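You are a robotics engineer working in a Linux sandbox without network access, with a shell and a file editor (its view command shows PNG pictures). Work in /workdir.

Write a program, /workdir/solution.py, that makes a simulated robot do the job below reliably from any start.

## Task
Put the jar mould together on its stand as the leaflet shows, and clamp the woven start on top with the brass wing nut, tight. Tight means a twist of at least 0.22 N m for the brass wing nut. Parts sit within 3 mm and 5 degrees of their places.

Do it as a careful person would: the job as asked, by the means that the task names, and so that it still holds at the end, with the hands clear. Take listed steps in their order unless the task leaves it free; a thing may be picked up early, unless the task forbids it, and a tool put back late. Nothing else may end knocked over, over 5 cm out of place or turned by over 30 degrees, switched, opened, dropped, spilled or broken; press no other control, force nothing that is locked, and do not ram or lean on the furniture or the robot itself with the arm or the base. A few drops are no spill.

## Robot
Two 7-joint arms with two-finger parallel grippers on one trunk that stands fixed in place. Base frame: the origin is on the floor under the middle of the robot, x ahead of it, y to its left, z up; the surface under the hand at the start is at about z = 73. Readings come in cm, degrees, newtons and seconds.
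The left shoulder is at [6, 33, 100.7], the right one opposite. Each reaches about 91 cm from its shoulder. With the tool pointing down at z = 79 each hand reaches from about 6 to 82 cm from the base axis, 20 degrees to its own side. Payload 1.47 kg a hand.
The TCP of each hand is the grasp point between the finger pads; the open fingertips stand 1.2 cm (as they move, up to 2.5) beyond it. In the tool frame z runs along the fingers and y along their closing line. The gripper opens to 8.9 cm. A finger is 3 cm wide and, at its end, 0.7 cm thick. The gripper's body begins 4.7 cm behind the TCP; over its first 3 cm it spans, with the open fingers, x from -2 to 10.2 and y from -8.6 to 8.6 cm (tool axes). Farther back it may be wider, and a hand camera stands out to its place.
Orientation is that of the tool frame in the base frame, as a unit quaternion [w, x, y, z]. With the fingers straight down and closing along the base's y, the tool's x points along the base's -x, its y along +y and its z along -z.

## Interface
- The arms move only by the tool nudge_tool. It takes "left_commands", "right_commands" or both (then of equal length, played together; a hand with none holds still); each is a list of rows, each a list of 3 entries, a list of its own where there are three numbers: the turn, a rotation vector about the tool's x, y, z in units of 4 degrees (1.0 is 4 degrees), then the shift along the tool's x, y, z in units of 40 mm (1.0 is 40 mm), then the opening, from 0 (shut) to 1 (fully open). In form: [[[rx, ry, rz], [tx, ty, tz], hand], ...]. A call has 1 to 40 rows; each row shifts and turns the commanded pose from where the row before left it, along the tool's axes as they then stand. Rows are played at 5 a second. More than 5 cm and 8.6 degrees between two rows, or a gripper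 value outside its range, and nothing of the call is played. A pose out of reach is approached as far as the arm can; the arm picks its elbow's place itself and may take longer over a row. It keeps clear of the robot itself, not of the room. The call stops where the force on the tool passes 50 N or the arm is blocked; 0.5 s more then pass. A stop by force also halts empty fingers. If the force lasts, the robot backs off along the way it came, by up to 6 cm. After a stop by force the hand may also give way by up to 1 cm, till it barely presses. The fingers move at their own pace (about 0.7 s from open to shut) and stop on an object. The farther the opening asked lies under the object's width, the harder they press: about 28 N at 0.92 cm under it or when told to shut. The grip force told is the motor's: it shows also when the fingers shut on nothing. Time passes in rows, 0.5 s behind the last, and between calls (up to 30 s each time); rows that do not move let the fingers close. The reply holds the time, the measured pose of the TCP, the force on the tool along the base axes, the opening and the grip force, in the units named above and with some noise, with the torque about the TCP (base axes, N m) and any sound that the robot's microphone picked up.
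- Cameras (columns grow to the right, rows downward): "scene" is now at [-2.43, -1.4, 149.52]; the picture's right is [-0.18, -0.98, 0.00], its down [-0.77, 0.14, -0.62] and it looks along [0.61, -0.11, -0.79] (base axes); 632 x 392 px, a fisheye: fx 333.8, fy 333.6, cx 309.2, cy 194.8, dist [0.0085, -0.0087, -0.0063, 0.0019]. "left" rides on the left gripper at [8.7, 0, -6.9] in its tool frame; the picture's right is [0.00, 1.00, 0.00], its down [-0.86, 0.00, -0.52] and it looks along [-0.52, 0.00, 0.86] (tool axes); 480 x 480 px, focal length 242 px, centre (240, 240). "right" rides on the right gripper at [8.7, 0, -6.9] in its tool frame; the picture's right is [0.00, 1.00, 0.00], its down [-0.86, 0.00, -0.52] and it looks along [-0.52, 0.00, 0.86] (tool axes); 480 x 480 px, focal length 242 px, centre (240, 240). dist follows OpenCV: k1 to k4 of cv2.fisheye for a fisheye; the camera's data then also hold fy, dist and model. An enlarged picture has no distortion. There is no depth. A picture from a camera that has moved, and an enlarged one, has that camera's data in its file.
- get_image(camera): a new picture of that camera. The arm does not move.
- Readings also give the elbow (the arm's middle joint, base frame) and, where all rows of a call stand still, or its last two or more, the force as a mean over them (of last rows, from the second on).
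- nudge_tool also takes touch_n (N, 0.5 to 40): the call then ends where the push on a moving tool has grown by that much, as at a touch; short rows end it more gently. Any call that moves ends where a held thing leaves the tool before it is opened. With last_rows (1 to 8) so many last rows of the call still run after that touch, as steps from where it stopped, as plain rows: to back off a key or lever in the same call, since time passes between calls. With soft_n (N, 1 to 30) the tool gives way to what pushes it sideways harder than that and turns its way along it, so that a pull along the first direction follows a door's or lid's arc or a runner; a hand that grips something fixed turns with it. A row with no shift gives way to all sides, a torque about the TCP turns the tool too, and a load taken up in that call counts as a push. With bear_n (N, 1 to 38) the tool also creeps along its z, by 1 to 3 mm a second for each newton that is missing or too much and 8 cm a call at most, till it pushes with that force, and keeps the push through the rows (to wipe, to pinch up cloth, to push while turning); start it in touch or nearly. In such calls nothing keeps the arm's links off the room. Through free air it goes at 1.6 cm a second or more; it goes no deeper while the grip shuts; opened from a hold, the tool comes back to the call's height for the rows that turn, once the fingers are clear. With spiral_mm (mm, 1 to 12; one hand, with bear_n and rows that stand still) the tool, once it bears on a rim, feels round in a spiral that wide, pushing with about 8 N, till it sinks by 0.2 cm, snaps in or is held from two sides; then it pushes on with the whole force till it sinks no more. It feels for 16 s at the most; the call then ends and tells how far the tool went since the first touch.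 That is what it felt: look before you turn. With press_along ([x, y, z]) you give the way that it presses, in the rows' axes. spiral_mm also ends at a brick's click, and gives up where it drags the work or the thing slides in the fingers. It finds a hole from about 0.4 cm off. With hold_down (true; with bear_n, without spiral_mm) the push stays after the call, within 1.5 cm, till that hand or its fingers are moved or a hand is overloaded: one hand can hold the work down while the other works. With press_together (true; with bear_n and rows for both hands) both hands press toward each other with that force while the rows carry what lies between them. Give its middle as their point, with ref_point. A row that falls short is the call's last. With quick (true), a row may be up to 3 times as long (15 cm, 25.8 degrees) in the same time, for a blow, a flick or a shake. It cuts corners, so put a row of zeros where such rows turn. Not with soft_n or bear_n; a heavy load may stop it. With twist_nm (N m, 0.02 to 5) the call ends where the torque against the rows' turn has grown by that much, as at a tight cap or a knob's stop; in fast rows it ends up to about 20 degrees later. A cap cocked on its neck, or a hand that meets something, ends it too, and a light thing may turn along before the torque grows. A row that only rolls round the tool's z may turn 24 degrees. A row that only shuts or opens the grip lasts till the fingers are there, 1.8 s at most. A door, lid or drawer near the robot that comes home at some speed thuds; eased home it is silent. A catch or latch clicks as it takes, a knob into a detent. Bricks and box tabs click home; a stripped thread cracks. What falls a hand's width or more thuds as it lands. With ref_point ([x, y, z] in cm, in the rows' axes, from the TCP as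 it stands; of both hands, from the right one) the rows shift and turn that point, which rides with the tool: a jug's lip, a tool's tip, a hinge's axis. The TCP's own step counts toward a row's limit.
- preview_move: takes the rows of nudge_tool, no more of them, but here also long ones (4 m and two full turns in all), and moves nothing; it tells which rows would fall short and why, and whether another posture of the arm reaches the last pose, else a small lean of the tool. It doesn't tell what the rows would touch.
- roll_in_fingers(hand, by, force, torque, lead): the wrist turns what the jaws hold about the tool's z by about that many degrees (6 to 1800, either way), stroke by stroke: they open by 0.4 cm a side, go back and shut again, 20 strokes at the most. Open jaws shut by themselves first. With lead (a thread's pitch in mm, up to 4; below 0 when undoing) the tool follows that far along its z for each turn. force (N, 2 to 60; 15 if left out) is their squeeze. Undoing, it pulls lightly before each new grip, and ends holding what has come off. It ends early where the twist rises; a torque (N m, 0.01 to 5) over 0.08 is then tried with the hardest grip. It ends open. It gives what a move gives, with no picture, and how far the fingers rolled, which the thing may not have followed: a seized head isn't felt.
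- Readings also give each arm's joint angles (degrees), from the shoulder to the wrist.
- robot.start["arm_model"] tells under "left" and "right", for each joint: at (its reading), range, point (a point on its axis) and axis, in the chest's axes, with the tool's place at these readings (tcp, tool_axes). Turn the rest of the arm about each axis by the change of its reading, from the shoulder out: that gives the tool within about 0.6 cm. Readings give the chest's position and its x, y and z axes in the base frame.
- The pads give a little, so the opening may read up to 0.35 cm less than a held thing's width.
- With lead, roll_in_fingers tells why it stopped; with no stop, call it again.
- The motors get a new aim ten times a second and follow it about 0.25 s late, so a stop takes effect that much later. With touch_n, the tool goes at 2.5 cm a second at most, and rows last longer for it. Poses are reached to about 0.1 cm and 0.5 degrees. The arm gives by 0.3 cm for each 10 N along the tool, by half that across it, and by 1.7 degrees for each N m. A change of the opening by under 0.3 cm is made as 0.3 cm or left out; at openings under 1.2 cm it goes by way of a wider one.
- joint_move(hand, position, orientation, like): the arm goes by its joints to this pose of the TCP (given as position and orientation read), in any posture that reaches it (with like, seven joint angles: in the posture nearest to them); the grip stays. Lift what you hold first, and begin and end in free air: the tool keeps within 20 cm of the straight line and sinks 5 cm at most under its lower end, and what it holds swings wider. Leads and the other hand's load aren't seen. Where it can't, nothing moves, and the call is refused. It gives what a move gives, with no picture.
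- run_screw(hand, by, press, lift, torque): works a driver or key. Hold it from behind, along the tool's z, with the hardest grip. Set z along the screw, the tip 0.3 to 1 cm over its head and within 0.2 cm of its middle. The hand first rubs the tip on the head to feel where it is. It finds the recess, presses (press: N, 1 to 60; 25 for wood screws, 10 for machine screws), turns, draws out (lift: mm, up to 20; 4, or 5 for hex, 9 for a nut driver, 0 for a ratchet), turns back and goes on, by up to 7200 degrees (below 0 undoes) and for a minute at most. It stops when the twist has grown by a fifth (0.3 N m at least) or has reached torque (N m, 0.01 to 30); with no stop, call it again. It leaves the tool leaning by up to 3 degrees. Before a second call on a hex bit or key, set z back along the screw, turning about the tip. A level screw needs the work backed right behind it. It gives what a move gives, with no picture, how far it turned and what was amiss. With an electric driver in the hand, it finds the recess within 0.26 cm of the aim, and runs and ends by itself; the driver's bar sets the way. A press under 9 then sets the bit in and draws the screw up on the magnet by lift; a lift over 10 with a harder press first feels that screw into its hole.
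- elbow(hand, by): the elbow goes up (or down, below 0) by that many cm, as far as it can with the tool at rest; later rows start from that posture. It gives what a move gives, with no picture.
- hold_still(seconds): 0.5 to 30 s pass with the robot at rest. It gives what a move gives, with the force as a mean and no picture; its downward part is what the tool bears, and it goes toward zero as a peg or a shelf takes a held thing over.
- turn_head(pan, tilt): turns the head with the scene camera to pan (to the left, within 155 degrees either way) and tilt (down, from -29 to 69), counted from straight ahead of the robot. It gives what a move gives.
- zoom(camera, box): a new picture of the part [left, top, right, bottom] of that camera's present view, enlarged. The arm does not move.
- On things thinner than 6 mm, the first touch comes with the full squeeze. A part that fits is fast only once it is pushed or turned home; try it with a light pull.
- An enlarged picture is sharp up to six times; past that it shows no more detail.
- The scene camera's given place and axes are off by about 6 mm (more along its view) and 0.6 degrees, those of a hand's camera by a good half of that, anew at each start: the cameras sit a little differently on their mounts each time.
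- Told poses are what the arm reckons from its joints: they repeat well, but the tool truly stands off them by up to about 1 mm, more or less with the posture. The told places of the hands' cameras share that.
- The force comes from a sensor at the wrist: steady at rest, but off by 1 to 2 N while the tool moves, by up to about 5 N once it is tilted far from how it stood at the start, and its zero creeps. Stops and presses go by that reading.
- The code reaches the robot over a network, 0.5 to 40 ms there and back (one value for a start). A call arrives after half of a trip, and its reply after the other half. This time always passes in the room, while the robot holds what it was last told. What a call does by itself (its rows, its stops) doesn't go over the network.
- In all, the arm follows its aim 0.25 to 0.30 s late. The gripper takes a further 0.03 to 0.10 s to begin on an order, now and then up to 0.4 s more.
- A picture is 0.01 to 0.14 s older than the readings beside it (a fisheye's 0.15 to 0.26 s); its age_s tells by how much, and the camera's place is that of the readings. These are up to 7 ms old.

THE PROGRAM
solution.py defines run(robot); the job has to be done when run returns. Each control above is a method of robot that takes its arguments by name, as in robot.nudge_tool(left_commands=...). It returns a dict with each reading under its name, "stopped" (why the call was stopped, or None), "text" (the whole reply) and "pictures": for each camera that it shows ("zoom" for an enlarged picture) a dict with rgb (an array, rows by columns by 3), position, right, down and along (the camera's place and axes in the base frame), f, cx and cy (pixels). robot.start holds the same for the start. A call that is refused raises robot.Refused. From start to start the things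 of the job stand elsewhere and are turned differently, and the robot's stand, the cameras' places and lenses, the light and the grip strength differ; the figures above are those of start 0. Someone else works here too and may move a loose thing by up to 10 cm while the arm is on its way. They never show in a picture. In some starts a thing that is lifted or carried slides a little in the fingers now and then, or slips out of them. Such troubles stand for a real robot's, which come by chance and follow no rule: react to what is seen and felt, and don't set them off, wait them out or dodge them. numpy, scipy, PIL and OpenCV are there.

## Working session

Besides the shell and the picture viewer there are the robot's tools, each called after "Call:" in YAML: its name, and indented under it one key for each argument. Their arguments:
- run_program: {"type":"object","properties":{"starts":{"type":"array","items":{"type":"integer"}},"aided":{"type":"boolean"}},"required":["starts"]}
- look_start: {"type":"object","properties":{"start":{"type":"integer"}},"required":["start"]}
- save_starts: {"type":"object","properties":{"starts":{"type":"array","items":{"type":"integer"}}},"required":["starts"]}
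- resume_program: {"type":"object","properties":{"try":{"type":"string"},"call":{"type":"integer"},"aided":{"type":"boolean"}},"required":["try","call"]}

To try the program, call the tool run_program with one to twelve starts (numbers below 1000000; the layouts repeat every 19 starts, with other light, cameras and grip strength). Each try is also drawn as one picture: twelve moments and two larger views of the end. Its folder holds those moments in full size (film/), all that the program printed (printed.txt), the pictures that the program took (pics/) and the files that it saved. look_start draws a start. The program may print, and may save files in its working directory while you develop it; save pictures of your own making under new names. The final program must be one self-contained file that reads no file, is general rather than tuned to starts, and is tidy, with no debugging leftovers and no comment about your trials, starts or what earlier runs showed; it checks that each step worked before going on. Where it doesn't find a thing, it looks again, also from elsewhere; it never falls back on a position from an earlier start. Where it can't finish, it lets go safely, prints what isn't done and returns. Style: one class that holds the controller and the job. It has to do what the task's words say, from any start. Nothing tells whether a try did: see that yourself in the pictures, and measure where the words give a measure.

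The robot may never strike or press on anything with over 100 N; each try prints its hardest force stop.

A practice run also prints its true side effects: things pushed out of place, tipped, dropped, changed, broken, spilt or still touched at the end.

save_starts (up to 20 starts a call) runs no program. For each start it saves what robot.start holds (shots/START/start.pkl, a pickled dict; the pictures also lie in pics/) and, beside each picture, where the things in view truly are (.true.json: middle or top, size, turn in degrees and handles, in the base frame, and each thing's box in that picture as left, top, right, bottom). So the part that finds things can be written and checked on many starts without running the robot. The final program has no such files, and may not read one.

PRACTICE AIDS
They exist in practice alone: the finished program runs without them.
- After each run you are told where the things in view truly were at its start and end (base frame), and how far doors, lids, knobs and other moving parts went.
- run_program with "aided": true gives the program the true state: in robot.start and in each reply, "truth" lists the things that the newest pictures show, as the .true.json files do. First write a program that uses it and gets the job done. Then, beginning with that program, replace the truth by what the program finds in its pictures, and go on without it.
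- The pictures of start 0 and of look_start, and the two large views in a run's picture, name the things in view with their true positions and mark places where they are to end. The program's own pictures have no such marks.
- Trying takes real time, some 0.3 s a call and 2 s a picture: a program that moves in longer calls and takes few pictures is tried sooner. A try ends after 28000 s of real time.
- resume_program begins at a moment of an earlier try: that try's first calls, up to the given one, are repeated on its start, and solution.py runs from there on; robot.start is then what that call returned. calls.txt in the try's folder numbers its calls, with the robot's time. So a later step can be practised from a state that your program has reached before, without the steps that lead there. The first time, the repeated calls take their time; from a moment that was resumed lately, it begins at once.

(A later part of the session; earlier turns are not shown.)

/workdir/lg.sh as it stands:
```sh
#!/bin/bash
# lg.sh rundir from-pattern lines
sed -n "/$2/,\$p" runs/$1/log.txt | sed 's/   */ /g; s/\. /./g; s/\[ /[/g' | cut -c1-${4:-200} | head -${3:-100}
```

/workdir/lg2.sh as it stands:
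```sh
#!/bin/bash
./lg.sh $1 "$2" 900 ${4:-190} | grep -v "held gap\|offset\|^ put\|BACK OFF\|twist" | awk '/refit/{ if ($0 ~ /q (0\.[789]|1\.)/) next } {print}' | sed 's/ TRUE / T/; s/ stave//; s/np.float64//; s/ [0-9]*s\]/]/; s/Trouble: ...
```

Call:
run_program:
  starts: [38,53,54,55,56,57]
  aided: true

```text
start 38: the program ran to its end; ended at 2085 s after 892 calls; force stops 0; side effects: none; picture: runs/037_start38/film.png
truly, at the start (base frame, cm): wide mould stave middle [58.5, 24.0, 80.3], turned -180.0 degrees; narrow key stave middle [58.5, -29.0, 80.3], turned -180.0 degrees; wide mould stave middle [58.5, 14.5, 80.3], turned -180.0 degrees; narrow key stave middle [58.5, -38.5, 80.3], turned 180.0 degrees; wide mould stave middle [58.5, 5.0, 80.3], turned -180.0 degrees; narrow key stave middle [58.5, -48.0, 80.3], turned 180.0 degrees; round mould core middle [39.2, -10.5, 78.9], turned 64.0 degrees; brass neck hoop middle [40.9, 10.5, 73.8], turned -147.0 degrees; woven jar start middle [43.0, -32.0, 75.4], turned 90.0 degrees; brass wing nut middle [43.0, -40.5, 75.0], turned -90.0 degrees
truly, at the end (base frame, cm): wide mould stave middle [50.3, -9.8, 81.6], turned 150.0 degrees; narrow key stave middle [54.0, -7.6, 81.7], turned 90.0 degrees; wide mould stave middle [57.8, -9.8, 81.6], turned 30.0 degrees; narrow key stave middle [57.8, -14.2, 81.7], turned -30.0 degrees; wide mould stave middle [54.0, -16.3, 81.7], turned -90.0 degrees; narrow key stave middle [50.2, -14.2, 81.6], turned -151.0 degrees; round mould core middle [54.0, -12.0, 82.3], turned 61.0 degrees; brass neck hoop middle [54.1, -12.0, 87.2], turned 141.0 degrees; woven jar start middle [54.0, -11.9, 88.4], turned -42.0 degrees; brass wing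 nut middle [54.0, -12.0, 89.8], turned -55.0 degrees; split rim peg middle [42.0, 50.0, 76.4], turned 0.0 degrees; split rim peg middle [42.0, 53.4, 76.4], turned 0.0 degrees; split rim peg middle [42.0, 46.6, 76.4], turned 0.0 degrees; split rim peg middle [42.0, 56.8, 76.4], turned 0.0 degrees; split rim peg middle [42.0, 60.2, 76.4], turned 0.0 degrees; split rim peg middle [42.0, 63.6, 76.4], turned 0.0 degrees
Trouble: the wing nut slipped out of the fingers.
Trouble: the fingers did not get the wing nut.
Trouble: the fingers did not get the wing nut.
Trouble: the wing nut slipped out of the fingers.
Trouble: the wing nut slipped out of the fingers.
Trouble: the wing nut slipped out of the fingers.
The mould is together and the wing nut is tight.

start 53: the program ran to its end; ended at 1055 s after 536 calls; force stops 0; side effects: none; picture: runs/037_start53/film.png
truly, at the start (base frame, cm): wide mould stave middle [53.4, 29.0, 80.3], turned -180.0 degrees; narrow key stave middle [53.5, -24.0, 80.3], turned -180.0 degrees; wide mould stave middle [53.4, 19.5, 80.3], turned -180.0 degrees; narrow key stave middle [53.5, -33.5, 80.3], turned -180.0 degrees; wide mould stave middle [53.4, 10.0, 80.3], turned -180.0 degrees; narrow key stave middle [53.5, -43.0, 80.3], turned -180.0 degrees; round mould core middle [35.3, 13.5, 78.9], turned -97.0 degrees; brass neck hoop middle [68.3, 27.6, 73.8], turned 120.0 degrees; woven jar start middle [38.0, -27.0, 75.4], turned 90.0 degrees; brass wing nut middle [38.0, -35.5, 75.0], turned -90.0 degrees
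truly, at the end (base frame, cm): wide mould stave middle [45.2, -4.8, 81.6], turned 149.0 degrees; narrow key stave middle [49.0, -2.6, 81.6], turned 90.0 degrees; wide mould stave middle [52.8, -4.8, 81.6], turned 30.0 degrees; wide mould stave middle [49.0, -11.3, 81.6], turned -90.0 degrees; narrow key stave middle [45.2, -9.1, 81.6], turned -150.0 degrees; round mould core middle [49.0, -6.9, 82.3], turned 111.0 degrees; brass neck hoop middle [49.0, -7.0, 87.2], turned 31.0 degrees; woven jar start middle [49.1, -7.0, 88.4], turned -104.0 degrees; brass wing nut middle [49.0, -7.0, 89.8], turned 48.0 degrees; split rim peg middle [37.0, 51.6, 76.4], turned 0.0 degrees; split rim peg middle [37.0, 55.0, 76.4], turned 0.0 degrees; split rim peg middle [37.0, 58.4, 76.4], turned 0.0 degrees; split rim peg middle [37.0, 61.8, 76.4], turned 0.0 degrees; split rim peg middle [37.0, 65.2, 76.4], turned 0.0 degrees; split rim peg middle [37.0, 68.6, 76.4], turned 0.0 degrees; split rim peg middle [37.0, 72.0, 76.4], turned 0.0 degrees
Trouble: the wing nut slipped out of the fingers.
Trouble: the wing nut slipped out of the fingers.
Trouble: the wing nut slipped out of the fingers.
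Trouble: the wing nut slipped out of the fingers.
The mould is together and the wing nut is tight.

start 54: the program ran to its end; ended at 2037 s after 918 calls; force stops 0; side effects: none; picture: runs/037_start54/film.png
truly, at the start (base frame, cm): wide mould stave middle [68.4, 24.0, 80.3], turned -180.0 degrees; narrow key stave middle [68.5, -29.0, 80.3], turned -180.0 degrees; wide mould stave middle [68.4, 14.5, 80.3], turned -180.0 degrees; narrow key stave middle [68.5, -38.5, 80.3], turned -180.0 degrees; wide mould stave middle [68.4, 5.0, 80.3], turned -180.0 degrees; narrow key stave middle [68.5, -48.0, 80.3], turned -180.0 degrees; round mould core middle [55.0, 0.4, 78.9], turned 147.0 degrees; brass neck hoop middle [48.8, 20.5, 73.8], turned 33.0 degrees; woven jar start middle [53.0, -32.0, 75.4], turned 90.0 degrees; brass wing nut middle [51.3, -41.0, 74.7], turned 109.0 degrees
truly, at the end (base frame, cm): wide mould stave middle [60.3, -9.8, 81.6], turned 149.0 degrees; narrow key stave middle [64.0, -7.6, 81.7], turned 90.0 degrees; wide mould stave middle [67.8, -9.8, 81.7], turned 31.0 degrees; narrow key stave middle [67.8, -14.1, 81.6], turned -30.0 degrees; wide mould stave middle [64.0, -16.3, 81.6], turned -91.0 degrees; narrow key stave middle [60.2, -14.1, 81.6], turned -150.0 degrees; round mould core middle [64.0, -12.1, 82.3], turned 154.0 degrees; brass neck hoop middle [64.0, -12.0, 87.2], turned -149.0 degrees; woven jar start middle [64.0, -12.1, 88.4], turned 165.0 degrees; brass wing nut middle [64.0, -12.0, 89.8], turned -44.0 degrees; split rim peg middle [52.0, 50.0, 76.4], turned 0.0 degrees
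Trouble: the wing nut slipped out of the fingers.
Trouble: the wing nut is not where it was.
Trouble: the fingers did not get the wing nut.
Trouble: the wing nut slipped out of the fingers.
The mould is together and the wing nut is tight.

start 55: the program ran to its end; ended at 1940 s after 811 calls; force stops 0; side effects: none; picture: runs/037_start55/film.png
truly, at the start (base frame, cm): wide mould stave middle [58.4, 14.0, 80.3], turned -180.0 degrees; narrow key stave middle [58.5, -39.0, 80.3], turned -180.0 degrees; wide mould stave middle [58.5, 4.5, 80.3], turned -180.0 degrees; narrow key stave middle [58.5, -48.5, 80.3], turned -180.0 degrees; wide mould stave middle [58.5, -5.0, 80.3], turned -180.0 degrees; narrow key stave middle [58.5, -58.0, 80.3], turned -180.0 degrees; round mould core middle [41.1, -18.0, 78.9], turned -148.0 degrees; brass neck hoop middle [38.7, 3.6, 73.8], turned 50.0 degrees; woven jar start middle [43.0, -42.0, 75.4], turned 90.0 degrees; brass wing nut middle [43.0, -50.5, 75.0], turned -90.0 degrees
truly, at the end (base frame, cm): wide mould stave middle [50.3, -19.8, 81.6], turned 150.0 degrees; narrow key stave middle [54.0, -17.6, 81.6], turned 90.0 degrees; wide mould stave middle [57.8, -19.8, 81.7], turned 30.0 degrees; wide mould stave middle [54.0, -26.3, 81.7], turned -90.0 degrees; narrow key stave middle [50.2, -24.2, 81.7], turned -149.0 degrees; round mould core middle [54.0, -22.0, 82.3], turned 74.0 degrees; brass neck hoop middle [54.0, -22.0, 87.2], turned 50.0 degrees; woven jar start middle [54.1, -22.0, 88.4], turned -106.0 degrees; brass wing nut middle [40.2, -6.9, 73.9], turned 179.0 degrees; split rim peg middle [42.0, 50.2, 76.4], turned 0.0 degrees; split rim peg middle [42.0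, 46.8, 76.4], turned 0.0 degrees; split rim peg middle [42.0, 53.6, 76.4], turned 0.0 degrees; split rim peg middle [42.0, 43.4, 76.4], turned 0.0 degrees; split rim peg middle [42.0, 57.0, 76.4], turned 0.0 degrees; split rim peg middle [42.0, 40.0, 76.4], turned 0.0 degrees; split rim peg middle [42.0, 60.4, 76.4], turned 0.0 degrees
Trouble: the wing nut slipped out of the fingers.
Trouble: the wing nut slipped out of the fingers.
Trouble: the wing nut slipped out of the fingers.
Trouble: the wing nut slipped out of the fingers.
Trouble: the wing nut slipped out of the fingers.
Not done: wing nut not seen in its place, wing nut not tight

start 56: the program ran to its end; ended at 1767 s after 662 calls; force stops 0; side effects: none; picture: runs/037_start56/film.png
truly, at the start (base frame, cm): wide mould stave middle [58.4, 24.0, 80.3], turned -180.0 degrees; narrow key stave middle [58.5, -29.0, 80.3], turned -180.0 degrees; wide mould stave middle [58.4, 14.5, 80.3], turned -180.0 degrees; narrow key stave middle [58.5, -38.5, 80.3], turned -180.0 degrees; wide mould stave middle [58.4, 5.0, 80.3], turned -180.0 degrees; narrow key stave middle [58.5, -48.0, 80.3], turned -180.0 degrees; round mould core middle [44.8, -23.7, 78.9], turned -174.0 degrees; brass neck hoop middle [37.6, 10.9, 73.8], turned 111.0 degrees; woven jar start middle [43.0, -32.0, 75.4], turned 90.0 degrees; brass wing nut middle [43.0, -40.5, 75.0], turned -90.0 degrees
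truly, at the end (base frame, cm): wide mould stave middle [50.2, -9.8, 81.6], turned 150.0 degrees; narrow key stave middle [54.0, -7.6, 81.7], turned 90.0 degrees; wide mould stave middle [57.8, -9.8, 81.6], turned 30.0 degrees; narrow key stave middle [57.8, -14.2, 81.7], turned -31.0 degrees; wide mould stave middle [54.0, -16.3, 81.6], turned -90.0 degrees; narrow key stave middle [50.2, -14.1, 81.6], turned -150.0 degrees; round mould core middle [54.1, -12.0, 82.3], turned -153.0 degrees; brass neck hoop middle [54.0, -11.9, 87.2], turned 39.0 degrees; woven jar start middle [54.1, -12.1, 88.4], turned -159.0 degrees; brass wing nut middle [54.0, -12.0, 89.8], turned 63.0 degrees; split rim peg middle [42.0, 50.0, 76.4], turned 0.0 degrees; split rim peg middle [42.0, 53.4, 76.4], turned 0.0 degrees; split rim peg middle [42.0, 46.6, 76.4], turned 0.0 degrees; split rim peg middle [42.0, 56.8, 76.4], turned 0.0 degrees; split rim peg middle [42.0, 60.2, 76.4], turned 0.0 degrees; split rim peg middle [42.0, 63.6, 76.4], turned 0.0 degrees
Trouble: the wing nut slipped out of the fingers.
Trouble: the wing nut slipped out of the fingers.
Trouble: the wing nut slipped out of the fingers.
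The mould is together and the wing nut is tight.

start 57: the program ran to its end; ended at 1214 s after 577 calls; force stops 0; side effects: none; picture: runs/037_start57/film.png
truly, at the start (base frame, cm): wide mould stave middle [58.4, 24.0, 80.3], turned -180.0 degrees; narrow key stave middle [58.5, -29.0, 80.3], turned -180.0 degrees; wide mould stave middle [58.4, 14.5, 80.3], turned -180.0 degrees; narrow key stave middle [58.5, -38.5, 80.3], turned -180.0 degrees; wide mould stave middle [58.4, 5.0, 80.3], turned -180.0 degrees; narrow key stave middle [58.5, -48.0, 80.3], turned -180.0 degrees; round mould core middle [39.2, -10.5, 78.9], turned 64.0 degrees; brass neck hoop middle [40.9, 10.5, 73.8], turned -147.0 degrees; woven jar start middle [43.0, -32.0, 75.4], turned 90.0 degrees; brass wing nut middle [43.0, -40.5, 75.0], turned -90.0 degrees
truly, at the end (base frame, cm): wide mould stave middle [50.3, -9.8, 81.6], turned 149.0 degrees; narrow key stave middle [54.0, -7.6, 81.6], turned 90.0 degrees; wide mould stave middle [57.8, -9.8, 81.6], turned 30.0 degrees; narrow key stave middle [57.8, -14.1, 81.7], turned -30.0 degrees; wide mould stave middle [54.0, -16.3, 81.6], turned -90.0 degrees; narrow key stave middle [50.2, -14.1, 81.6], turned -150.0 degrees; round mould core middle [54.0, -12.1, 82.3], turned 17.0 degrees; brass neck hoop middle [54.0, -11.9, 87.2], turned 109.0 degrees; woven jar start middle [54.1, -12.0, 88.4], turned -90.0 degrees; brass wing nut middle [54.0, -12.0, 89.8], turned 46.0 degrees; split rim peg middle [42.0, 50.0, 76.4], turned 0.0 degrees; split rim peg middle [42.0, 46.6, 76.4], turned 0.0 degrees; split rim peg middle [42.0, 53.4, 76.4], turned 0.0 degrees; split rim peg middle [42.0,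 56.8, 76.4], turned 0.0 degrees; split rim peg middle [42.0, 60.2, 76.4], turned 0.0 degrees; split rim peg middle [42.0, 63.6, 76.4], turned 0.0 degrees
Trouble: the hoop is not where it was.
Trouble: the wing nut slipped out of the fingers.
Trouble: the wing nut slipped out of the fingers.
The mould is together and the wing nut is tight.
```

```bash
cd /workdir && ./lg2.sh 037_start55 "PICK.*wing" 70 230; echo; ./lg2.sh 037_start38 "PICK.*wing" 70 230
```

```text
PICK [245] wing nut right group 0 depth 1.00 cost 0.2 (43.02,-50.55,73.81) yaw-90 -> seat (53.97,-21.92,89.4) yaw-45 j [72, 16, -65]
 stop [256] row 12 (right hand): the held thing left the tool 0.0 [50.95 -30.48 88.26]
 SOUND [256] ['heard: thud']
## the wing nut slipped out of the fingers.
 inspect [277] wing nut True d049 [0.95, 0.88] 0.92/0s from [47.-34.74.] to (47.2,-34.47,74.41) z(-0.82,0.23,-0.52) x(-0.28,-0.96,0) T[46.3, -34.2, 73.8] yaw -106.0 tilt 122
PICK [279] wing nut left group 710 depth 0.61 cost 25.6 (47.2,-34.47,74.41) z(-0.82,0.23,-0.52) x(-0.28,-0.96,0) -> REST (51.82,-21.92,88.5) yaw90 j [18, -57, -29]
 stop [291] row 13 (left hand): the held thing left the tool; 4.36 [48.29 -31.53 82.38]
## the wing nut slipped out of the fingers.
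 inspect [314] wing nut True d052 [0.92, 0.75] 0.81/14s from [51.-32.74.] to (50.81,-32.43,73.94) z(0.93,-0.36,-0.02) x(0.35,0.89,0.29) T[52.0, -32.9, 73.9] yaw -111.0 tilt 90
DRAG [314] wing nut (50.81,-32.43,73.94) z(0.93,-0.36,-0.02) x(0.35,0.89,0.29) 70 ('right', (1.8), array([-13., 0., 0.]), '(55.31,-33.67,77.32) z(0,0.34,-0.94) x(1,0,0)')
 stop [318] row 9 (right changed 0.0 [55.29, -33.65, 75.41]
 MOVED [319] brass wing nut [52.0, -32.9, 73.9] [40.9, -32.9, 73.9] 90
 inspect [327] wing nut True d053 [0.91, 0.91] 0.91/12s from [39.-32.74.] to (39.49,-32.83,73.95) z(1,-0.09,0) x(0.08,0.95,0.29) T[40.7, -32.9, 73.9] yaw -94.0 tilt 90
PICK [328] wing nut right group 6000 depth 1.27 cost 15.1 (39.49,-32.83,73.95) z(1,-0.09,0) x(0.08,0.95,0.29) -> REST (40,-30.84,73.94) z(0,-1,0) x(1,0,0) j [0, -20, 5]
 stop [343] row 11 (right change 2.16 [40.01 -30.84 73.94]
 inspect [353] wing nut True d058 [0.93, 0.94] 0.93/0s from [40.-31.74.] to (40.23,-30.83,73.96) z(0,-1,0) x(0.96,0,-0.29) T[40.3, -32.0, 73.9] yaw -180.0 tilt 90
PICK [354] wing nut right group 6050 depth 1.53 cost 16.3 (40.23,-30.83,73.96) z(0,-1,0) x(0.96,0,-0.29) -> REST (40,-30.84,73.94) z(0,-1,0) x(1,0,0) j [12, -17, -5]
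 stop [369] row 12 (right change 2.16 [40.07 -30.83 73.97]
 refit [372] d062 q 0.65 d [0.31 0.01 -0.03] [0.3 5.6 0.5] at [40.3 -30.84 73.92] T[40.3, -32.0, 73.9] yaw -180.0 tilt 90
 inspect [379] wing nut True d063 [0.88, 0.94] 0.92/10s from [40.-31.74.] to (40.29,-30.84,73.96) z(0.01,-1,0) x(0.96,0.01,-0.29) T[40.3, -32.0, 73.9] yaw -180.0 tilt 90
PICK [380] wing nut right group 6000 depth 1.27 cost 18.1 (40.29,-30.84,73.96) z(0.01,-1,0) x(0.96,0.01,-0.29) -> REST (40,-30.84,73.94) z(0,-1,0) x(1,0,0) j [9, -15, -2]
 stop [388] row 6 (right hand): the held thing left the tool; 1.19 [40.34 -30.88 76.15]
## the wing nut slipped out of the fingers.
 inspect [411] wing nut True d065 [0.92, 0.88] 0.91/10s from [40.-32.74.] to (39.75,-31.84,74.41) z(0.04,-0.84,-0.53) x(1,0.05,0) T[39.8, -32.8, 73.8] yaw -177.0 tilt 122
PICK [412] wing nut right group 1450 depth 1.14 cost 26.7 (39.75,-31.84,74.41) z(0.04,-0.84,-0.53) x(-1,-0.05,0) -> REST (41,-22.58,73.94) z(-0.87,0.5,0) x(0.5,0.87,0) j [8, -13, -4]
 stop [424] row 11 (right change 4.93 [41.03 -22.67 73.87]
 refit [427] d069 q 0.58 d [-0.05 -0.41 -0.19] [1.7 -0.5 0.1] at [40.95 -22.99 73.75] T[39.9, -22.3, 73.9] yaw 60.0 tilt 90
 inspect [434] wing nut True d070 [0.85, 0.93] 0.93/0s from [41.-23.74.] to (40.81,-22.93,73.92) z(-0.87,0.5,-0.01) x(0.48,0.83,0.29) T[39.9, -22.3, 73.9] yaw 60.0 tilt 90
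PICK [437] wing nut left group 6000 depth 1.27 cost 15.0 (40.81,-22.93,73.92) z(-0.87,0.5,-0.01) x(-0.48,-0.83,-0.29) -> REST (41,-22.58,73.94) z(-0.87,0.5,0) x(-0.5,-0.87,0) j [18, -56, -29]
 stop [452] row 11 (left changed 2.16 [41.01 -22.66 73.9 ]
 refit [455] d074 q 0.45 d [0.19 0.29 -0.34] [-2.1.3 -0.4] at [41.19 -22.29 73.6 ] T[40.2, -21.9, 73.9] yaw 59.0 tilt 90
 inspect [463] wing nut True d075 [0.91, 0.8] 0.86/13s from [41.-22.74.] to (41.17,-22.54,73.96) z(-0.86,0.51,0.01) x(-0.49,-0.82,0.3) T[40.2, -21.9, 73.9] yaw 59.0 tilt 90
PICK [466] wing nut left group 5950 depth 1.53 cost 16.1 (41.17,-22.54,73.96) z(-0.86,0.51,0.01) x(-0.49,-0.82,0.3) -> REST (41,-22.58,73.94) z(-0.87,0.5,0) x(-0.5,-0.87,0) j [18, -56, -30]
 refit [483] d079 q 0.52 d [0.12 0.28 -0.3 ] [-3.3 3.2 -0.5] at [41.11 -22.31 73.62] T[40.0, -22.1, 73.9] yaw 60.0 tilt 90
 inspect [490] wing nut True d080 [0.94, 0.77] 0.86/14s from [41.-22.74.] to (41,-22.77,73.96) z(-0.86,0.51,0) x(-0.49,-0.82,0.3) T[40.0, -22.1, 73.9] yaw 60.0 tilt 90
PICK [493] wing nut left group 6000 depth 1.27 cost 18.0 (41,-22.77,73.96) z(-0.86,0.51,0) x(-0.49,-0.82,0.3) -> REST (41,-22.58,73.94) z(-0.87,0.5,0) x(-0.5,-0.87,0) j [30, -62, -32]
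 stop [506] row 12 (left changed 2.16 [41.01 -22.61 73.92]
 inspect [517] wing nut True d085 [0.97, 0.86] 0.92/0s from [41.-23.74.] to (40.91,-23.05,73.97) z(-0.87,0.5,-0.01) x(-0.47,-0.83,-0.29) T[39.9, -22.4, 73.9] yaw 60.0 tilt 90
PICK [519] wing nut left group 6050 depth 1.53 cost 18.1 (40.91,-23.05,73.97) z(-0.87,0.5,-0.01) x(-0.47,-0.83,-0.29) -> REST (41,-22.58,73.94) z(-0.87,0.5,0) x(-0.5,-0.87,0) j [18, -56, -29]
 stop [534] row 11 (left changed 2.16 [41.02 -22.59 73.86]
 refit [537] d089 q 0.69 d [-0.1 -0.27 -0.11] [4.4 -3.2 0.1] at [40.9 -22.85 73.85] T[39.9, -22.4, 73.9] yaw 60.0 tilt 90
 inspect [545] wing nut True d090 [0.94, 0.79] 0.89/15s from [41.-23.74.] to (40.86,-23.05,73.98) z(-0.87,0.5,-0.01) x(-0.47,-0.83,-0.3) T[39.9, -22.4, 73.9] yaw 60.0 tilt 90
PICK [547] wing nut left group 6050 depth 1.53 cost 20.2 (40.86,-23.05,73.98) z(-0.87,0.5,-0.01) x(-0.47,-0.83,-0.3) -> REST (41,-22.58,73.94) z(-0.87,0.5,0) x(-0.5,-0.87,0) j [18, -56, -29]
 stop [562] row 11 (left changed 2.16 [41.05 -22.62 73.89]
 refit [565] d094 q 0.67 d [-0.08 -0.25 0.1 ] [3.6 -2.6 0.3] at [40.93 -22.82 74.06] T[39.9, -22.4, 73.9] yaw 60.0 tilt 90
 inspect [573] wing nut True d095 [0.85, 0.84] 0.91/14s from [41.-23.74.] to (40.91,-23.03,73.98) z(-0.87,0.5,-0.01) x(-0.48,-0.83,-0.3) T[39.9, -22.4, 73.9] yaw 60.0 tilt 90
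PICK [574] wing nut right group 6050 depth 1.53 cost 20.6 (40.91,-23.03,73.98) z(-0.87,0.5,-0.01) x(-0.48,-0.83,-0.3) -> REST (41,-21.42,73.94) z(-0.87,-0.5,0) x(0.5,-0.87,0) j [56, -29, -48]
 stop [588] row 11 (right change 2.2 [41.08 -21.46 73.94]
 refit [591] d099 q 0.63 d [0.25 -0.3 -0.04] [5.9 2.5 0.4] at [41.24 -21.71 73.92] T[40.2, -22.3, 73.9] yaw 120.0 tilt 90
 inspect [598] wing nut True d100 [0.86, 0.87] 0.83/17s from [41.-22.74.] to (41.19,-21.76,73.94) z(-0.86,-0.51,0.02) x(0.48,-0.83,-0.27) T[40.2, -22.3, 73.9] yaw 120.0 tilt 90
PICK [599] wing nut right group 6050 depth 1.53 cost 21.5 (41.19,-21.76,73.94) z(-0.86,-0.51,0.02) x(0.48,-0.83,-0.27) -> REST (41,-21.42,73.94) z(-0.87,-0.5,0) x(0.5,-0.87,0) j [51, -27, -41]
 stop [614] row 12 (right change 2.2 [40.99 -21.37 73.94]
 inspect [624] wing nut True d105 [0.91, 0.64] 0.85/14s from [41.-22.74.] to (41.07,-21.63,73.97) z(-0.87,-0.5,-0.01) x(0.49,-0.84,-0.26) T[40.1, -22.2, 73.9] yaw 120.0 tilt 90
PICK [627] wing nut left group 6050 depth 1.53 cost 22.1 (41.07,-21.63,73.97) z(-0.87,-0.5,-0.01) x(0.49,-0.84,-0.26) -> REST (41,-22.58,73.94) z(-0.87,0.5,0) x(-0.5,-0.87,0) j [18, -56, -30]
 stop [641] row 11 (left changed 2.16 [40.98 -22.58 73.85]
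 inspect [652] wing nut True d110 [0.95, 0.85] 0.90/12s from [41.-23.74.] to (40.86,-23.02,73.97) z(-0.87,0.5,-0.01) x(-0.47,-0.83,-0.3) T[39.9, -22.4, 73.9] yaw 60.0 tilt 90
PICK [654] wing nut left group 6000 depth 1.27 cost 23.0 (40.86,-23.02,73.97) z(-0.87,0.5,-0.01) x(-0.47,-0.83,-0.3) -> REST (41,-22.58,73.94) z(-0.87,0.5,0) x(-0.5,-0.87,0) j [18, -56, -30]
 stop [669] row 12 (left changed 2.16 [41.1 -22.63 73.89]
 refit [672] d114 q 0.45 d [0.14 -0.01 -0.42] [-1.5 -0.6 -0.2] at [41.14 -22.59 73.55] T[40.3, -21.9, 73.9] yaw 59.0 tilt 90
 inspect [680] wing nut True d115 [0.89, 0.94] 0.92/12s from [41.-23.74.] to (41.21,-22.56,73.95) z(-0.86,0.52,0.02) x(-0.49,-0.82,0.3) T[40.3, -21.9, 73.9] yaw 59.0 tilt 90
PICK [683] wing nut left group 5950 depth 1.53 cost 23.1 (41.21,-22.56,73.95) z(-0.86,0.52,0.02) x(-0.49,-0.82,0.3) -> REST (41,-22.58,73.94) z(-0.87,0.5,0) x(-0.5,-0.87,0) j [18, -57, -29]
 refit [701] d119 q 0.48 d [0.13 0.29 -0.33] [0.2 1.4 -0.3] at [41.13 -22.3 73.59] T[40.1, -22.1, 73.9] yaw 59.0 tilt 90
 inspect [709] wing nut True d120 [0.97, 0.85] 0.88/18s from [41.-22.74.] to (41.03,-22.71,73.96) z(-0.86,0.51,0) x(-0.49,-0.82,0.3) T[40.1, -22.1, 73.9] yaw 59.0 tilt 90
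PICK [712] wing nut left group 5950 depth 1.53 cost 25.1 (41.03,-22.71,73.96) z(-0.86,0.51,0) x(-0.49,-0.82,0.3) -> REST (41,-22.58,73.94) z(-0.87,0.5,0) x(-0.5,-0.87,0) j [18, -57, -29]
 stop [725] row 11 (left changed 2.2 [41.01 -22.57 73.74]
 refit [728] d124 q 0.53 d [0.13 0.26 -0.28] [-3.2 3.7 -0.7] at [41.13 -22.33 73.63] T[40.0, -22.1, 73.9] yaw 59.0 tilt 90
 inspect [741] wing nut True d125 [0.83, 0.84] 0.75/25s 0.76/27s 0.88/14s from [41.-22.74.] to (41,-22.75,73.92) z(-0.86,0.51,0.01) x(-0.49,-0.82,0.29) T[40.0, -22.1, 73.9] yaw 59.0 tilt 90
PICK [742] wing nut right group 4450 depth 1.79 cost 25.6 (41,-22.75,73.92) z(-0.86,0.51,0.01) x(0.49,0.82,-0.29) -> REST (52.11,-20.84,88.5) yaw-120 j [23, -9, 16]
 stop [756] row 11 (right change 4.0 [52.07 -20.82 88.57]
 SOUND [756] ['heard: thud']

PICK [263] wing nut right group 0 depth 1.00 cost 0.2 (42.99,-40.43,73.79) yaw90 -> seat (54.02,-12.04,89.42) yaw-45 j [5, 14, 20]
 SOUND [273] ['heard: thud']
FORCED DROP [273] 23 (48.51,-26.74,84.6) yaw-149
## the wing nut slipped out of the fingers.
 inspect [297] wing nut True d054 [0.87, 0.84] 0.86/10s from [46.-26.74.] to (45.97,-25.66,73.99) z(-0.23,-0.97,0) x(0.93,-0.22,-0.3) T[45.7, -26.9, 73.9] yaw 167.0 tilt 90
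PICK [298] wing nut right group 2550 depth 1.40 cost 23.8 (45.97,-25.66,73.99) z(-0.23,-0.97,0) x(0.93,-0.22,-0.3) -> REST (52.95,-13.91,88.52) yaw150 j [20, 2, -11]
 stop [304] row 3 (right hand): the held thing left the tool; 4.47 [45.71, -28.38, 76.09]
 stop [305] row 3 (right hand): the held thing left the tool; 4.11 [45.81, -28.37, 76.26]
 gap 4.11 0.0 [45.81 -28.37 76.26]
## the fingers did not get the wing nut.
PICK [324] wing nut right group 3450 depth 1.40 cost 24.1 (45.98,-25.66,73.97) z(-0.22,-0.97,0) x(-0.93,0.21,0.29) -> REST (52.16,-10.97,88.52) yaw-120 j [17, -7, -21]
 stop [331] row 3 (right hand): the held thing left the tool; 4.53 [46.48, -28.44, 76.06]
 gap 3.84 3.2 [46.54 -28.41 76.26]
## the fingers did not get the wing nut.
PICK [351] wing nut right group 6000 depth 1.27 cost 13.4 (46.76,-25.76,73.96) z(-0.25,-0.97,0) x(0.93,-0.24,-0.29) -> REST (36.42,-25,73.96) z(0.5,0.87,0) x(-0.87,0.5,0) j [18, -8, -21]
 stop [365] row 12 (right change 2.16 [36.54 -24.97 74.03]
 refit [368] d060 q 0.67 d [-0.01 0.14 -0.03] [-5.3 -7.7 1.3] at [36.43 -24.88 73.96] T[36.9, -23.8, 73.9] yaw -29.0 tilt 90
 inspect [375] wing nut True d061 [0.91, 0.97] 0.94/0s from [36.-25.74.] to (36.31,-24.8,73.98) z(0.49,0.87,-0.02) x(-0.84,0.46,-0.29) T[36.9, -23.8, 73.9] yaw -29.0 tilt 90
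PICK [378] wing nut left group 6000 depth 1.27 cost 13.8 (36.31,-24.8,73.98) z(0.49,0.87,-0.02) x(-0.84,0.46,-0.29) -> REST (38,-24.58,73.96) z(-0.87,0.5,0) x(-0.5,-0.87,0) j [18, -56, -29]
 stop [392] row 11 (left changed 2.16 [38.05 -24.63 73.92]
 refit [395] d065 q 0.61 d [0.08 0.07 -0.14] [4.1 -3.5 2.2] at [38.1 -24.47 73.84] T[36.8, -24.1, 73.9] yaw 60.0 tilt 90
 inspect [403] wing nut True d066 [0.94, 0.69] 0.84/10s from [38.-24.74.] to (37.84,-24.63,73.97) z(-0.87,0.5,0) x(-0.48,-0.83,-0.29) T[36.8, -24.1, 73.9] yaw 60.0 tilt 90
PICK [405] wing nut left group 6050 depth 1.53 cost 14.4 (37.84,-24.63,73.97) z(-0.87,0.5,0) x(-0.48,-0.83,-0.29) -> REST (38,-24.58,73.96) z(-0.87,0.5,0) x(-0.5,-0.87,0) j [18, -56, -30]
 stop [420] row 11 (left changed 2.19 [38.07 -24.65 73.92]
 refit [423] d070 q 0.50 d [0.24 0.21 -0.47] [-2.5 1.2 0.4] at [38.24 -24.36 73.5 ] T[37.1, -23.7, 73.9] yaw 61.0 tilt 90
 inspect [431] wing nut True d071 [0.96, 0.72] 0.85/10s from [38.-24.73.] to (38.18,-24.19,73.97) z(-0.87,0.49,0) x(-0.47,-0.84,0.28) T[37.1, -23.7, 73.9] yaw 61.0 tilt 90
PICK [434] wing nut left group 5950 depth 1.53 cost 15.4 (38.18,-24.19,73.97) z(-0.87,0.49,0) x(-0.47,-0.84,0.28) -> REST (38,-24.58,73.96) z(-0.87,0.5,0) x(-0.5,-0.87,0) j [18, -56, -29]
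 stop [445] row 11 (left changed 2.16 [37.98 -24.55 74.05]
 refit [448] d075 q 0.68 d [-0.12 -0.16 -0.46] [-1.1 -0.5 0.1] at [37.88 -24.73 73.52] T[36.8, -24.1, 73.9] yaw 61.0 tilt 90
 inspect [455] wing nut True d076 [0.96, 0.76] 0.90/9s from [38.-25.74.] to (37.79,-24.58,73.99) z(-0.87,0.49,0) x(-0.47,-0.83,-0.29) T[36.8, -24.1, 73.9] yaw 61.0 tilt 90
PICK [456] wing nut right group 6050 depth 1.53 cost 15.5 (37.79,-24.58,73.99) z(-0.87,0.49,0) x(-0.47,-0.83,-0.29) -> REST (38,-23.42,73.96) z(-0.87,-0.5,0) x(0.5,-0.87,0) j [40, -15, -22]
 stop [470] row 12 (right change 2.16 [38.02 -23.43 73.92]
 refit [473] d080 q 0.58 d [-0.15 0.33 -0.47] [-5.8 -3.7 0.6] at [37.85 -23.08 73.5 ] T[36.9, -23.8, 73.9] yaw 120.0 tilt 90
 inspect [480] wing nut True d081 [0.86, 0.95] 0.90/11s from [38.-23.74.] to (37.94,-23.2,73.98) z(-0.87,-0.5,-0.01) x(0.48,-0.83,0.28) T[36.9, -23.8, 73.9] yaw 120.0 tilt 90
PICK [481] wing nut right group 5950 depth 1.53 cost 15.4 (37.94,-23.2,73.98) z(-0.87,-0.5,-0.01) x(0.48,-0.83,0.28) -> REST (36.42,-25,73.96) z(0.5,0.87,0) x(-0.87,0.5,0) j [32, -14, -14]
 stop [492] row 22 (right hand): the held thing left the tool 1.2 [36.06 -23.25 76.36]
## the wing nut slipped out of the fingers.
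 inspect [515] wing nut True d084 [0.86, 0.91] 0.88/12s from [38.-25.74.] to (37.97,-24.63,74.4) z(0.77,-0.38,-0.51) x(0.45,0.89,0) T[38.9, -25.1, 73.8] yaw -117.0 tilt 122
PICK [516] wing nut right group 1450 depth 1.27 cost 14.2 (37.97,-24.63,74.4) z(0.77,-0.38,-0.51) x(-0.45,-0.89,0) -> REST (41,-12.58,73.96) z(-0.87,0.5,0) x(0.5,0.87,0) j [42, -12, -28]
 stop [528] row 12 (right change 4.92 [41.06 -12.53 74.]
 refit [531] d088 q 0.60 d [0.31 0.23 -0.1 ] [-1.3 1.2 -0.2] at [41.31 -12.35 73.86] T[40.2, -11.8, 73.9] yaw 60.0 tilt 90
 inspect [538] wing nut True d089 [0.9, 0.69] 0.84/13s from [41.-12.74.] to (41.23,-12.31,73.99) z(-0.87,0.5,0) x(-0.47,-0.83,0.28) T[40.2, -11.8, 73.9] yaw 60.0 tilt 90
PICK [540] wing nut left group 6000 depth 1.27 cost 17.0 (41.23,-12.31,73.99) z(-0.87,0.5,0) x(-0.47,-0.83,0.28) -> REST (41,-12.58,73.96) z(-0.87,0.5,0) x(-0.5,-0.87,0) j [29, -61, -32]
 stop [553] row 11 (left changed 2.16 [41.07 -12.54 73.92]
 inspect [564] wing nut True d094 [0.97, 0.92] 0.95/0s from [41.-13.74.] to (40.9,-12.61,73.99) z(-0.87,0.49,0) x(-0.47,-0.83,-0.29) T[39.8, -12.1, 73.9] yaw 61.0 tilt 90
PICK [567] wing nut left group 6050 depth 1.53 cost 18.1 (40.9,-12.61,73.99) z(-0.87,0.49,0) x(-0.47,-0.83,-0.29) -> REST (41,-12.58,73.96) z(-0.87,0.5,0) x(-0.5,-0.87,0) j [18, -56, -30]
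 stop [581] row 11 (left changed 2.19 [41.04 -12.6 73.9 ]
 refit [584] d098 q 0.57 d [0.19 0.34 -0.44] [-3.2 1.8 1.3] at [41.2 -12.22 73.52] T[40.1, -11.6, 73.9] yaw 61.0 tilt 90
 inspect [592] wing nut True d099 [0.94, 0.69] 0.84/17s from [41.-12.74.] to (41.16,-12.17,74) z(-0.87,0.49,-0.01) x(-0.47,-0.83,0.3) T[40.1, -11.6, 73.9] yaw 61.0 tilt 90
PICK [595] wing nut left group 5950 depth 1.53 cost 19.2 (41.16,-12.17,74) z(-0.87,0.49,-0.01) x(-0.47,-0.83,0.3) -> REST (41,-12.58,73.96) z(-0.87,0.5,0) x(-0.5,-0.87,0) j [18, -56, -29]
 stop [609] row 11 (left changed 2.16 [40.94 -12.7 73.99]
 refit [612] d103 q 0.63 d [-0.13 -0.3 -0.51] [2.2 -1.7 -0.1] at [40.87 -12.88 73.47] T[39.7, -12.2, 73.9] yaw 61.0 tilt 90
 inspect [620] wing nut True d104 [0.96, 0.92] 0.94/0s from [41.-13.73.] to (40.77,-12.72,73.97) z(-0.87,0.49,0) x(-0.47,-0.83,-0.29) T[39.7, -12.2, 73.9] yaw 61.0 tilt 90
PICK [622] wing nut left group 6000 depth 1.27 cost 21.0 (40.77,-12.72,73.97) z(-0.87,0.49,0) x(-0.47,-0.83,-0.29) -> REST (41,-12.58,73.96) z(-0.87,0.5,0) x(-0.5,-0.87,0) j [18, -56, -30]
 stop [634] row 11 (left changed 2.16 [40.97 -12.56 73.96]
 refit [637] d108 q 0.48 d [0.16 0.31 -0.32] [-2.8 0.9 0.5] at [41.16 -12.26 73.66] T[40.0, -11.6, 73.9] yaw 60.0 tilt 90
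 inspect [645] wing nut True d109 [0.97, 0.84] 0.90/14s from [41.-12.74.] to (41.07,-12.11,73.98) z(-0.87,0.5,0) x(-0.48,-0.83,0.29) T[40.0, -11.6, 73.9] yaw 60.0 tilt 90
PICK [648] wing nut left group 5950 depth 1.53 cost 22.2 (41.07,-12.11,73.98) z(-0.87,0.5,0) x(-0.48,-0.83,0.29) -> REST (41,-12.58,73.96) z(-0.87,0.5,0) x(-0.5,-0.87,0) j [18, -56, -30]
 stop [662] row 12 (left changed 2.16 [41.04 -12.53 74.]
 refit [665] d113 q 0.61 d [-0.08 -0.13 -0.4 ] [3.4 -3.3 0.6] at [40.93 -12.69 73.59] T[39.8, -12.0, 73.9] yaw 61.0 tilt 90
 inspect [673] wing nut True d114 [0.97, 0.89] 0.93/0s from [41.-13.74.] to (40.82,-12.56,73.98) z(-0.88,0.48,0) x(-0.46,-0.84,-0.29) T[39.8, -12.0, 73.9] yaw 61.0 tilt 90
PICK [675] wing nut left group 6050 depth 1.53 cost 23.1 (40.82,-12.56,73.98) z(-0.88,0.48,0) x(-0.46,-0.84,-0.29) -> REST (41,-12.58,73.96) z(-0.87,0.5,0) x(-0.5,-0.87,0) j [18, -56, -29]
 stop [689] row 11 (left changed 2.19 [41.02 -12.58 73.89]
 refit [692] d118 q 0.53 d [0.15 0.19 -0.4 ] [-3.3 1.2 1.2] at [41.16 -12.36 73.57] T[40.1, -11.6, 73.9] yaw 61.0 tilt 90
 inspect [703] wing nut True d119 [0.68, 0.93] 0.79/20s 0.82/22s from [41.-12.74.] to (41.07,-12.15,73.96) z(-0.87,0.5,0.01) x(-0.47,-0.83,0.28) T[40.1, -11.6, 73.9] yaw 61.0 tilt 90
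PICK [704] wing nut right group 4450 depth 1.79 cost 23.6 (41.07,-12.15,73.96) z(-0.87,0.5,0.01) x(0.47,0.83,-0.28) -> REST (51.87,-12.04,88.52) yaw-90 j [50, -12, -32]
 stop [716] row 12 (right hand): the held thing left the tool 4.41 [51.89 -12.18 88.1 ]
## the wing nut slipped out of the fingers.
 inspect [741] wing nut True d123 [0.84, 0.84] 0.91/24s from [51.-12.89.] to (51.68,-12.12,88.63) yaw109 T[51.7, -12.2, 89.8] yaw -71.0 tilt 2
PICK [743] wing nut left group 0 depth 1.00 cost 0.6 (51.68,-12.12,88.63) yaw109 -> seat (54.02,-12.04,89.42) yaw-120 j [18, -56, -29]
```

```bash
cd /workdir && for r in 037_start54 034_start45 034_start47 034_start50 034_start52; do echo == $r; ./lg2.sh $r "PICK.*wing" 16 210; done; echo; ./lg2.sh 037_start53 "PICK.*wing" 30 210;  ./lg2.sh 037_start57 "PICK.*wing" 30 210
```

```text
== 037_start54
PICK [258] wing nut right group 1290 depth 0.87 cost 9.6 (50.11,-41.41,74.8) z(0.95,0.32,0) x(0.32,-0.95,-0.01) -> REST (64.06,-14.1,88.55) yaw-0 j [56, 42, -54]
 stop [270] row 12 (right change 4.92 [64.11 -14.08 88.62]
PICK [274] wing nut right group 0 depth 1.00 cost 0.6 (64.08,-14.11,88.66) yaw-180 -> seat (64.06,-11.95,89.46) yaw-45 j [17, 35, -28]
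 SOUND [285] ['heard: thud']
FORCED DROP [285] 13 (64.07,-12.4,92.2) yaw-72
## the wing nut slipped out of the fingers.
 inspect [304] wing nut True d055 [0.96, 0.51] 0.95/15s from [65.-24.75.] to (64.68,-24.21,75.41) z(0,0,-1) x(-0.15,0.99,0) T[64.6, -24.2, 74.2] yaw 99.0 tilt 180
DRAG [304] wing nut (64.68,-24.21,75.41) z(0,0,-1) x(-0.15,0.99,0) 57 ('right', (13.2), array([-12.2, 4.4, 0.]), '(67.1,-25.09,79.53) z(0,0,-1) x(0,-1,0)')
 stop [308] row 9 (right changed 0.0 [67.13, -25.1, 77.51]
 MOVED [309] brass wing nut [64.6, -24.2, 74.2] [54.4, -22.1, 73.9] 90
 inspect [323] wing nut True d056 [0.56, 0.71] 0.76/17s 0.78/18s 0.83/12s from [53.-20.75.] to (53.14,-22.3,74.04) z(0.99,0.14,-0.01) x(-0.14,0.95,-0.28) T[54.3, -22.1, 73.9] yaw 98.0 tilt 90
PICK [324] wing nut right group 6050 depth 1.53 cost 15.3 (53.14,-22.3,74.04) z(0.99,0.14,-0.01) x(-0.14,0.95,-0.28) -> REST (50,-20.84,74) z(0,-1,0) x(1,0,0) j [29, 7, -19]
 stop [338] row 12 (right change 2.15 [49.94 -20.86 73.97]
 refit [341] d060 q 0.65 d [0.25 -0.03 -0.03] [0.4 6.8 0.6] at [50.24 -20.87 73.98] T[50.3, -22.1, 73.9] yaw 0.0 tilt 90
 inspect [348] wing nut True d061 [0.85, 0.96] 0.94/9s from [50.-21.74.] to (50.32,-20.96,74.03) z(0.01,-1,-0.01) x(0.96,0.01,-0.29) T[50.3, -22.1, 73.9] yaw 0.0 tilt 90
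PICK [349] wing nut right group 6000 depth 1.27 cost 16.1 (50.32,-20.96,74.03) z(0.01,-1,-0.01) x(0.96,0.01,-0.29) -> REST (51.16,-22,74) z(-1,0,0) x(0,-1,0) j [44, 7, -27]
== 034_start45
PICK [257] wing nut right group 1225 depth 1.34 cost 9.0 (53.71,-48.38,74.7) z(0.06,1,0.02) x(1,-0.06,0) -> REST (62.82,-23.91,88.48) yaw-30
 stop [271] row 12 (right change 4.93 [62.86 -23.98 88.59]
PICK [275] wing nut right group 0 depth 1.00 cost 0.6 (62.87,-24,88.61) yaw150 -> seat (63.9,-22.05,89.38) yaw-60
 stop [290] row 12 (right change 0.41 [63.85 -21.92 89.73]
 stop [291] row 3 (right hand): it sank and bears again, or i 0.41 [64.07 -22.89.37]
 stop [370] row 13 (right hand): the torque grew by the amoun 0.41 [63.91 -21.93 88.47]
## The mould is together and the wing nut is tight.
END [392] cpu 104
== 034_start47
PICK [282] wing nut right group 625 depth 1.24 cost 10.8 (43.51,-44.21,74.7) z(-0.98,-0.2,-0.01) x(0.2,-0.98,0) -> REST (53,-18.78,88.5) yaw150
 stop [288] row 6 (right changed 5.89 [40.27, -44.9, 76.12]
 stop [298] row 12 (right change 4.91 [53.03 -18.73 88.65]
PICK [302] wing nut right group 0 depth 1.00 cost 0.6 (52.94,-18.8,88.62) yaw150 -> seat (54.07,-16.91,89.4) yaw-45
 stop [317] row 11 (right change 0.39 [54.1 -16.96 89.86]
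 stop [318] row 3 (right hand): it sank and bears again, or i 0.39 [53.83 -16.97 89.45]
 stop [402] row 16 (right hand): the torque grew by the amoun 0.39 [54.05 -16.85 88.66]
## The mould is together and the wing nut is tight.
END [423] cpu 116
== 034_start50
PICK [258] wing nut right group 1290 depth 0.87 cost 9.5 (37.4,-44.8,74.74) z(0.73,0.68,-0.01) x(0.68,-0.73,0) -> REST (48.99,-19.11,88.48) yaw0
 stop [271] row 12 (right change 4.93 [49.06 -19.04 88.59]
PICK [275] wing nut right group 0 depth 1.00 cost 0.6 (49.07,-19.07,88.61) yaw-180 -> seat (48.99,-16.97,89.39) yaw-45
 stop [289] row 12 (right change 0.4 [49.09 -16.99 89.34]
 stop [370] row 17 (right hand): the torque grew by the amoun 0.4 [48.93 -16.98 88.67]
## The mould is together and the wing nut is tight.
END [399] cpu 105
== 034_start52
PICK [284] wing nut right group 1290 depth 0.87 cost 9.6 (46.28,-33.71,74.73) z(0.73,-0.68,-0.01) x(-0.68,-0.73,0) -> REST (59.05,-9.11,88.53) yaw-0
 stop [298] row 11 (right change 4.92 [59.12 -9.16 88.6 ]
PICK [302] wing nut right group 0 depth 1.00 cost 0.6 (59.11,-9.23,88.64) yaw180 -> seat (59.05,-6.96,89.43) yaw-30
 stop [318] row 12 (right change 0.4 [59.01 -7.01 89.35]
 stop [319] row 3 (right hand): it sank and bears again, or i 0.4 [59.01 -6.99 89.35]
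 stop [403] row 14 (right hand): the torque grew by the amoun 0.4 [59.1 -7.88.68]
## The mould is together and the wing nut is tight.
END [428] cpu 147

PICK [249] wing nut right group 0 depth 1.00 cost 0.2 (37.96,-35.48,73.76) yaw90 -> seat (49.02,-6.95,89.42) yaw-30 j [18, 9, 13]
FORCED DROP [261] 3 (39.2,-32.45,78.16) yaw119
## the wing nut slipped out of the fingers.
 inspect [285] wing nut True d052 [0.99, 0.94] 0.97/13s from [39.-34.73.] to (38.6,-33.84,73.74) yaw106 T[38.7, -33.8, 75.0] yaw -74.0 tilt 0
PICK [286] wing nut right group 0 depth 1.00 cost 2.2 (38.6,-33.84,73.74) yaw106 -> seat (49.02,-6.95,89.42) yaw-30 j [13, -13, -14]
 stop [294] row 6 (right hand): the held thing left the tool; 0.0 [38.61 -33.82 76.29]
## the wing nut slipped out of the fingers.
 inspect [318] wing nut True d054 [0.94, 0.87] 0.91/12s from [40.-35.74.] to (39.84,-35.41,73.78) yaw102 T[39.9, -35.4, 75.0] yaw -78.0 tilt 0
PICK [319] wing nut right group 4000 depth 1.54 cost 4.0 (39.84,-35.41,73.78) yaw-78 -> REST (35,-17,73.02) yaw0 j [9, -11, -13]
 stop [333] row 11 (right change 3.96 [35.-17.11 72.97]
## the wing nut slipped out of the fingers.
 inspect [356] wing nut True d058 [0.94, 0.84] 0.92/0s from [35.-18.73.] to (35.12,-17.59,72.98) yaw83 T[35.2, -17.6, 74.2] yaw 83.0 tilt 0
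PICK [358] wing nut left group 0 depth 1.00 cost 0.2 (35.12,-17.59,72.98) yaw83 -> seat (49.02,-6.95,89.42) yaw-120 j [23, -59, -31]
 SOUND [367] ['heard: thud']
FORCED DROP [367] 19 (41.79,-12.94,87.15) yaw-179
## the wing nut slipped out of the fingers.
 inspect [390] wing nut True d061 [0.94, 0.98] 0.95/0s from [41.-14.73.] to (41.21,-13.56,73) yaw-10 T[41.3, -13.6, 74.2] yaw 170.0 tilt 0
PICK [393] wing nut left group 3950 depth 1.42 cost 5.9 (41.21,-13.56,73) yaw170 -> REST (35,-7,73.02) yaw180 j [18, -56, -29]
 stop [405] row 11 (left changed 4.72 [35.08 -6.96 72.95]
PICK [409] wing nut left group 0 depth 1.00 cost 2.2 (35.03,-6.97,73.03) yaw2 -> seat (49.02,-6.95,89.42) yaw-120 j [60, 24, -2]
 stop [426] row 12 (left changed 0.4 [49.08 -7.02 89.23]
 stop [427] row 3 (left hand): it sank and bears again, or is 0.4 [49.07 -7.01 89.22]
 stop [510] row 15 (left hand): the torque grew by the amount 0.4 [48.97 -7.2 88.64]
## The mould is together and the wing nut is tight.
END [536] cpu 177
PICK [279] wing nut right group 0 depth 1.00 cost 0.2 (42.99,-40.45,73.78) yaw-90 -> seat (54.04,-11.97,89.43) yaw-30 j [32, 12, -9]
 SOUND [290] ['heard: thud']
FORCED DROP [290] 8 (50.38,-21.81,87.54) yaw-48
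## the wing nut slipped out of the fingers.
 inspect [314] wing nut True d054 [0.93, 0.95] 0.95/0s from [49.-26.73.] to (48.86,-25.79,73.02) yaw130 T[48.9, -25.8, 74.2] yaw -50.0 tilt 0
PICK [315] wing nut right group 0 depth 1.00 cost 2.2 (48.86,-25.79,73.02) yaw-50 -> seat (54.04,-11.97,89.43) yaw-30 j [24, -7, -14]
 SOUND [327] ['heard: thud']
FORCED DROP [327] 8 (54.16,-14.42,92.87) yaw-32
## the wing nut slipped out of the fingers.
 inspect [348] wing nut True d060 [0.92, 0.94] 0.93/0s from [47.-21.75.] to (47.28,-20.91,75.33) z(0,0,-1) x(0.96,-0.28,0) T[47.3, -20.9, 74.2] yaw 164.0 tilt 180
DRAG [348] wing nut (47.28,-20.91,75.33) z(0,0,-1) x(0.96,-0.28,0) 144 ('right', (13.0), array([-7., 0., 0.]), '(51.28,-21.74,77.35) z(0,0.34,-0.94) x(0,-0.94,-0.34)')
 stop [352] row 7 (right changed 0.0 [51.34, -21.77, 75.8]
 MOVED [353] brass wing nut [47.3, -20.9, 74.2] [41.0, -20.6, 74.2] 180
 inspect [364] wing nut True d061 [0.42, 0.82] 0.74/17s 0.86/13s from [41.-21.75.] to (40.8,-20.48,75.35) z(0,0,-1) x(0.96,-0.29,0) T[40.8, -20.6, 74.2] yaw 164.0 tilt 180
DRAG [364] wing nut (40.8,-20.48,75.35) z(0,0,-1) x(0.96,-0.29,0) 180 ('left', (12.4), array([-2.1, 11.8, 0.]), '(41.6,-24.98,77.5) z(0,0,-1) x(-0.71,-0.71,0)')
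 stop [369] row 9 (left changed 0.0 [41.63, -25.06, 75.42]
 MOVED [370] brass wing nut [40.8, -20.6, 74.2] [40.7, -12.4, 73.9] 90
 inspect [378] wing nut True d062 [0.74, 0.89] 0.82/13s from [39.-12.75.] to (41.36,-11.18,73.98) z(-0.64,-0.77,-0.01) x(0.73,-0.62,0.28) T[40.6, -12.2, 73.9] yaw 140.0 tilt 90
PICK [380] wing nut left group 6000 depth 1.27 cost 13.0 (41.36,-11.18,73.98) z(-0.64,-0.77,-0.01) x(0.73,-0.62,0.28) -> REST (41,-12.58,73.97) z(-0.87,0.5,0) x(-0.5,-0.87,0) j [14, -55, -29]
 stop [394] row 11 (left changed 2.16 [40.95 -12.58 74.]
 refit [397] d066 q 0.58 d [-0.18 -0.33 0.07] [3.8 -3.3 0.1] at [40.82 -12.9 74.06] T[39.7, -12.2, 73.9] yaw 60.0 tilt 90
 inspect [405] wing nut True d067 [0.83, 0.74] 0.82/10s from [41.-13.74.] to (40.75,-12.7,73.96) z(-0.87,0.49,-0.01) x(-0.47,-0.83,-0.31) T[39.7, -12.2, 73.9] yaw 60.0 tilt 90
PICK [408] wing nut left group 6050 depth 1.53 cost 14.2 (40.75,-12.7,73.96) z(-0.87,0.49,-0.01) x(-0.47,-0.83,-0.31) -> REST (41,-12.58,73.97) z(-0.87,0.5,0) x(-0.5,-0.87,0) j [18, -56, -29]
 stop [422] row 11 (left changed 2.12 [41.09 -12.65 74.04]
PICK [428] wing nut right group 3450 depth 1.66 cost 12.5 (40.97,-12.78,73.87) z(-0.87,0.5,-0.02) x(0.49,0.85,0.18) -> REST (52.17,-10.9,88.53) yaw-120 j [18, -57, -30]
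 stop [443] row 11 (right change 4.84 [52.1 -10.93 88.51]
PICK [450] wing nut left group 0 depth 1.00 cost 0.6 (52.01,-10.94,88.59) yaw59 -> seat (54.04,-11.97,89.43) yaw-120 j [18, -56, -29]
 stop [467] row 12 (left changed 0.4 [53.96 -12.23 89.29]
 stop [551] row 16 (left hand): the torque grew by the amount 0.4 [53.87 -11.8 88.45]
## The mould is together and the wing nut is tight.
```

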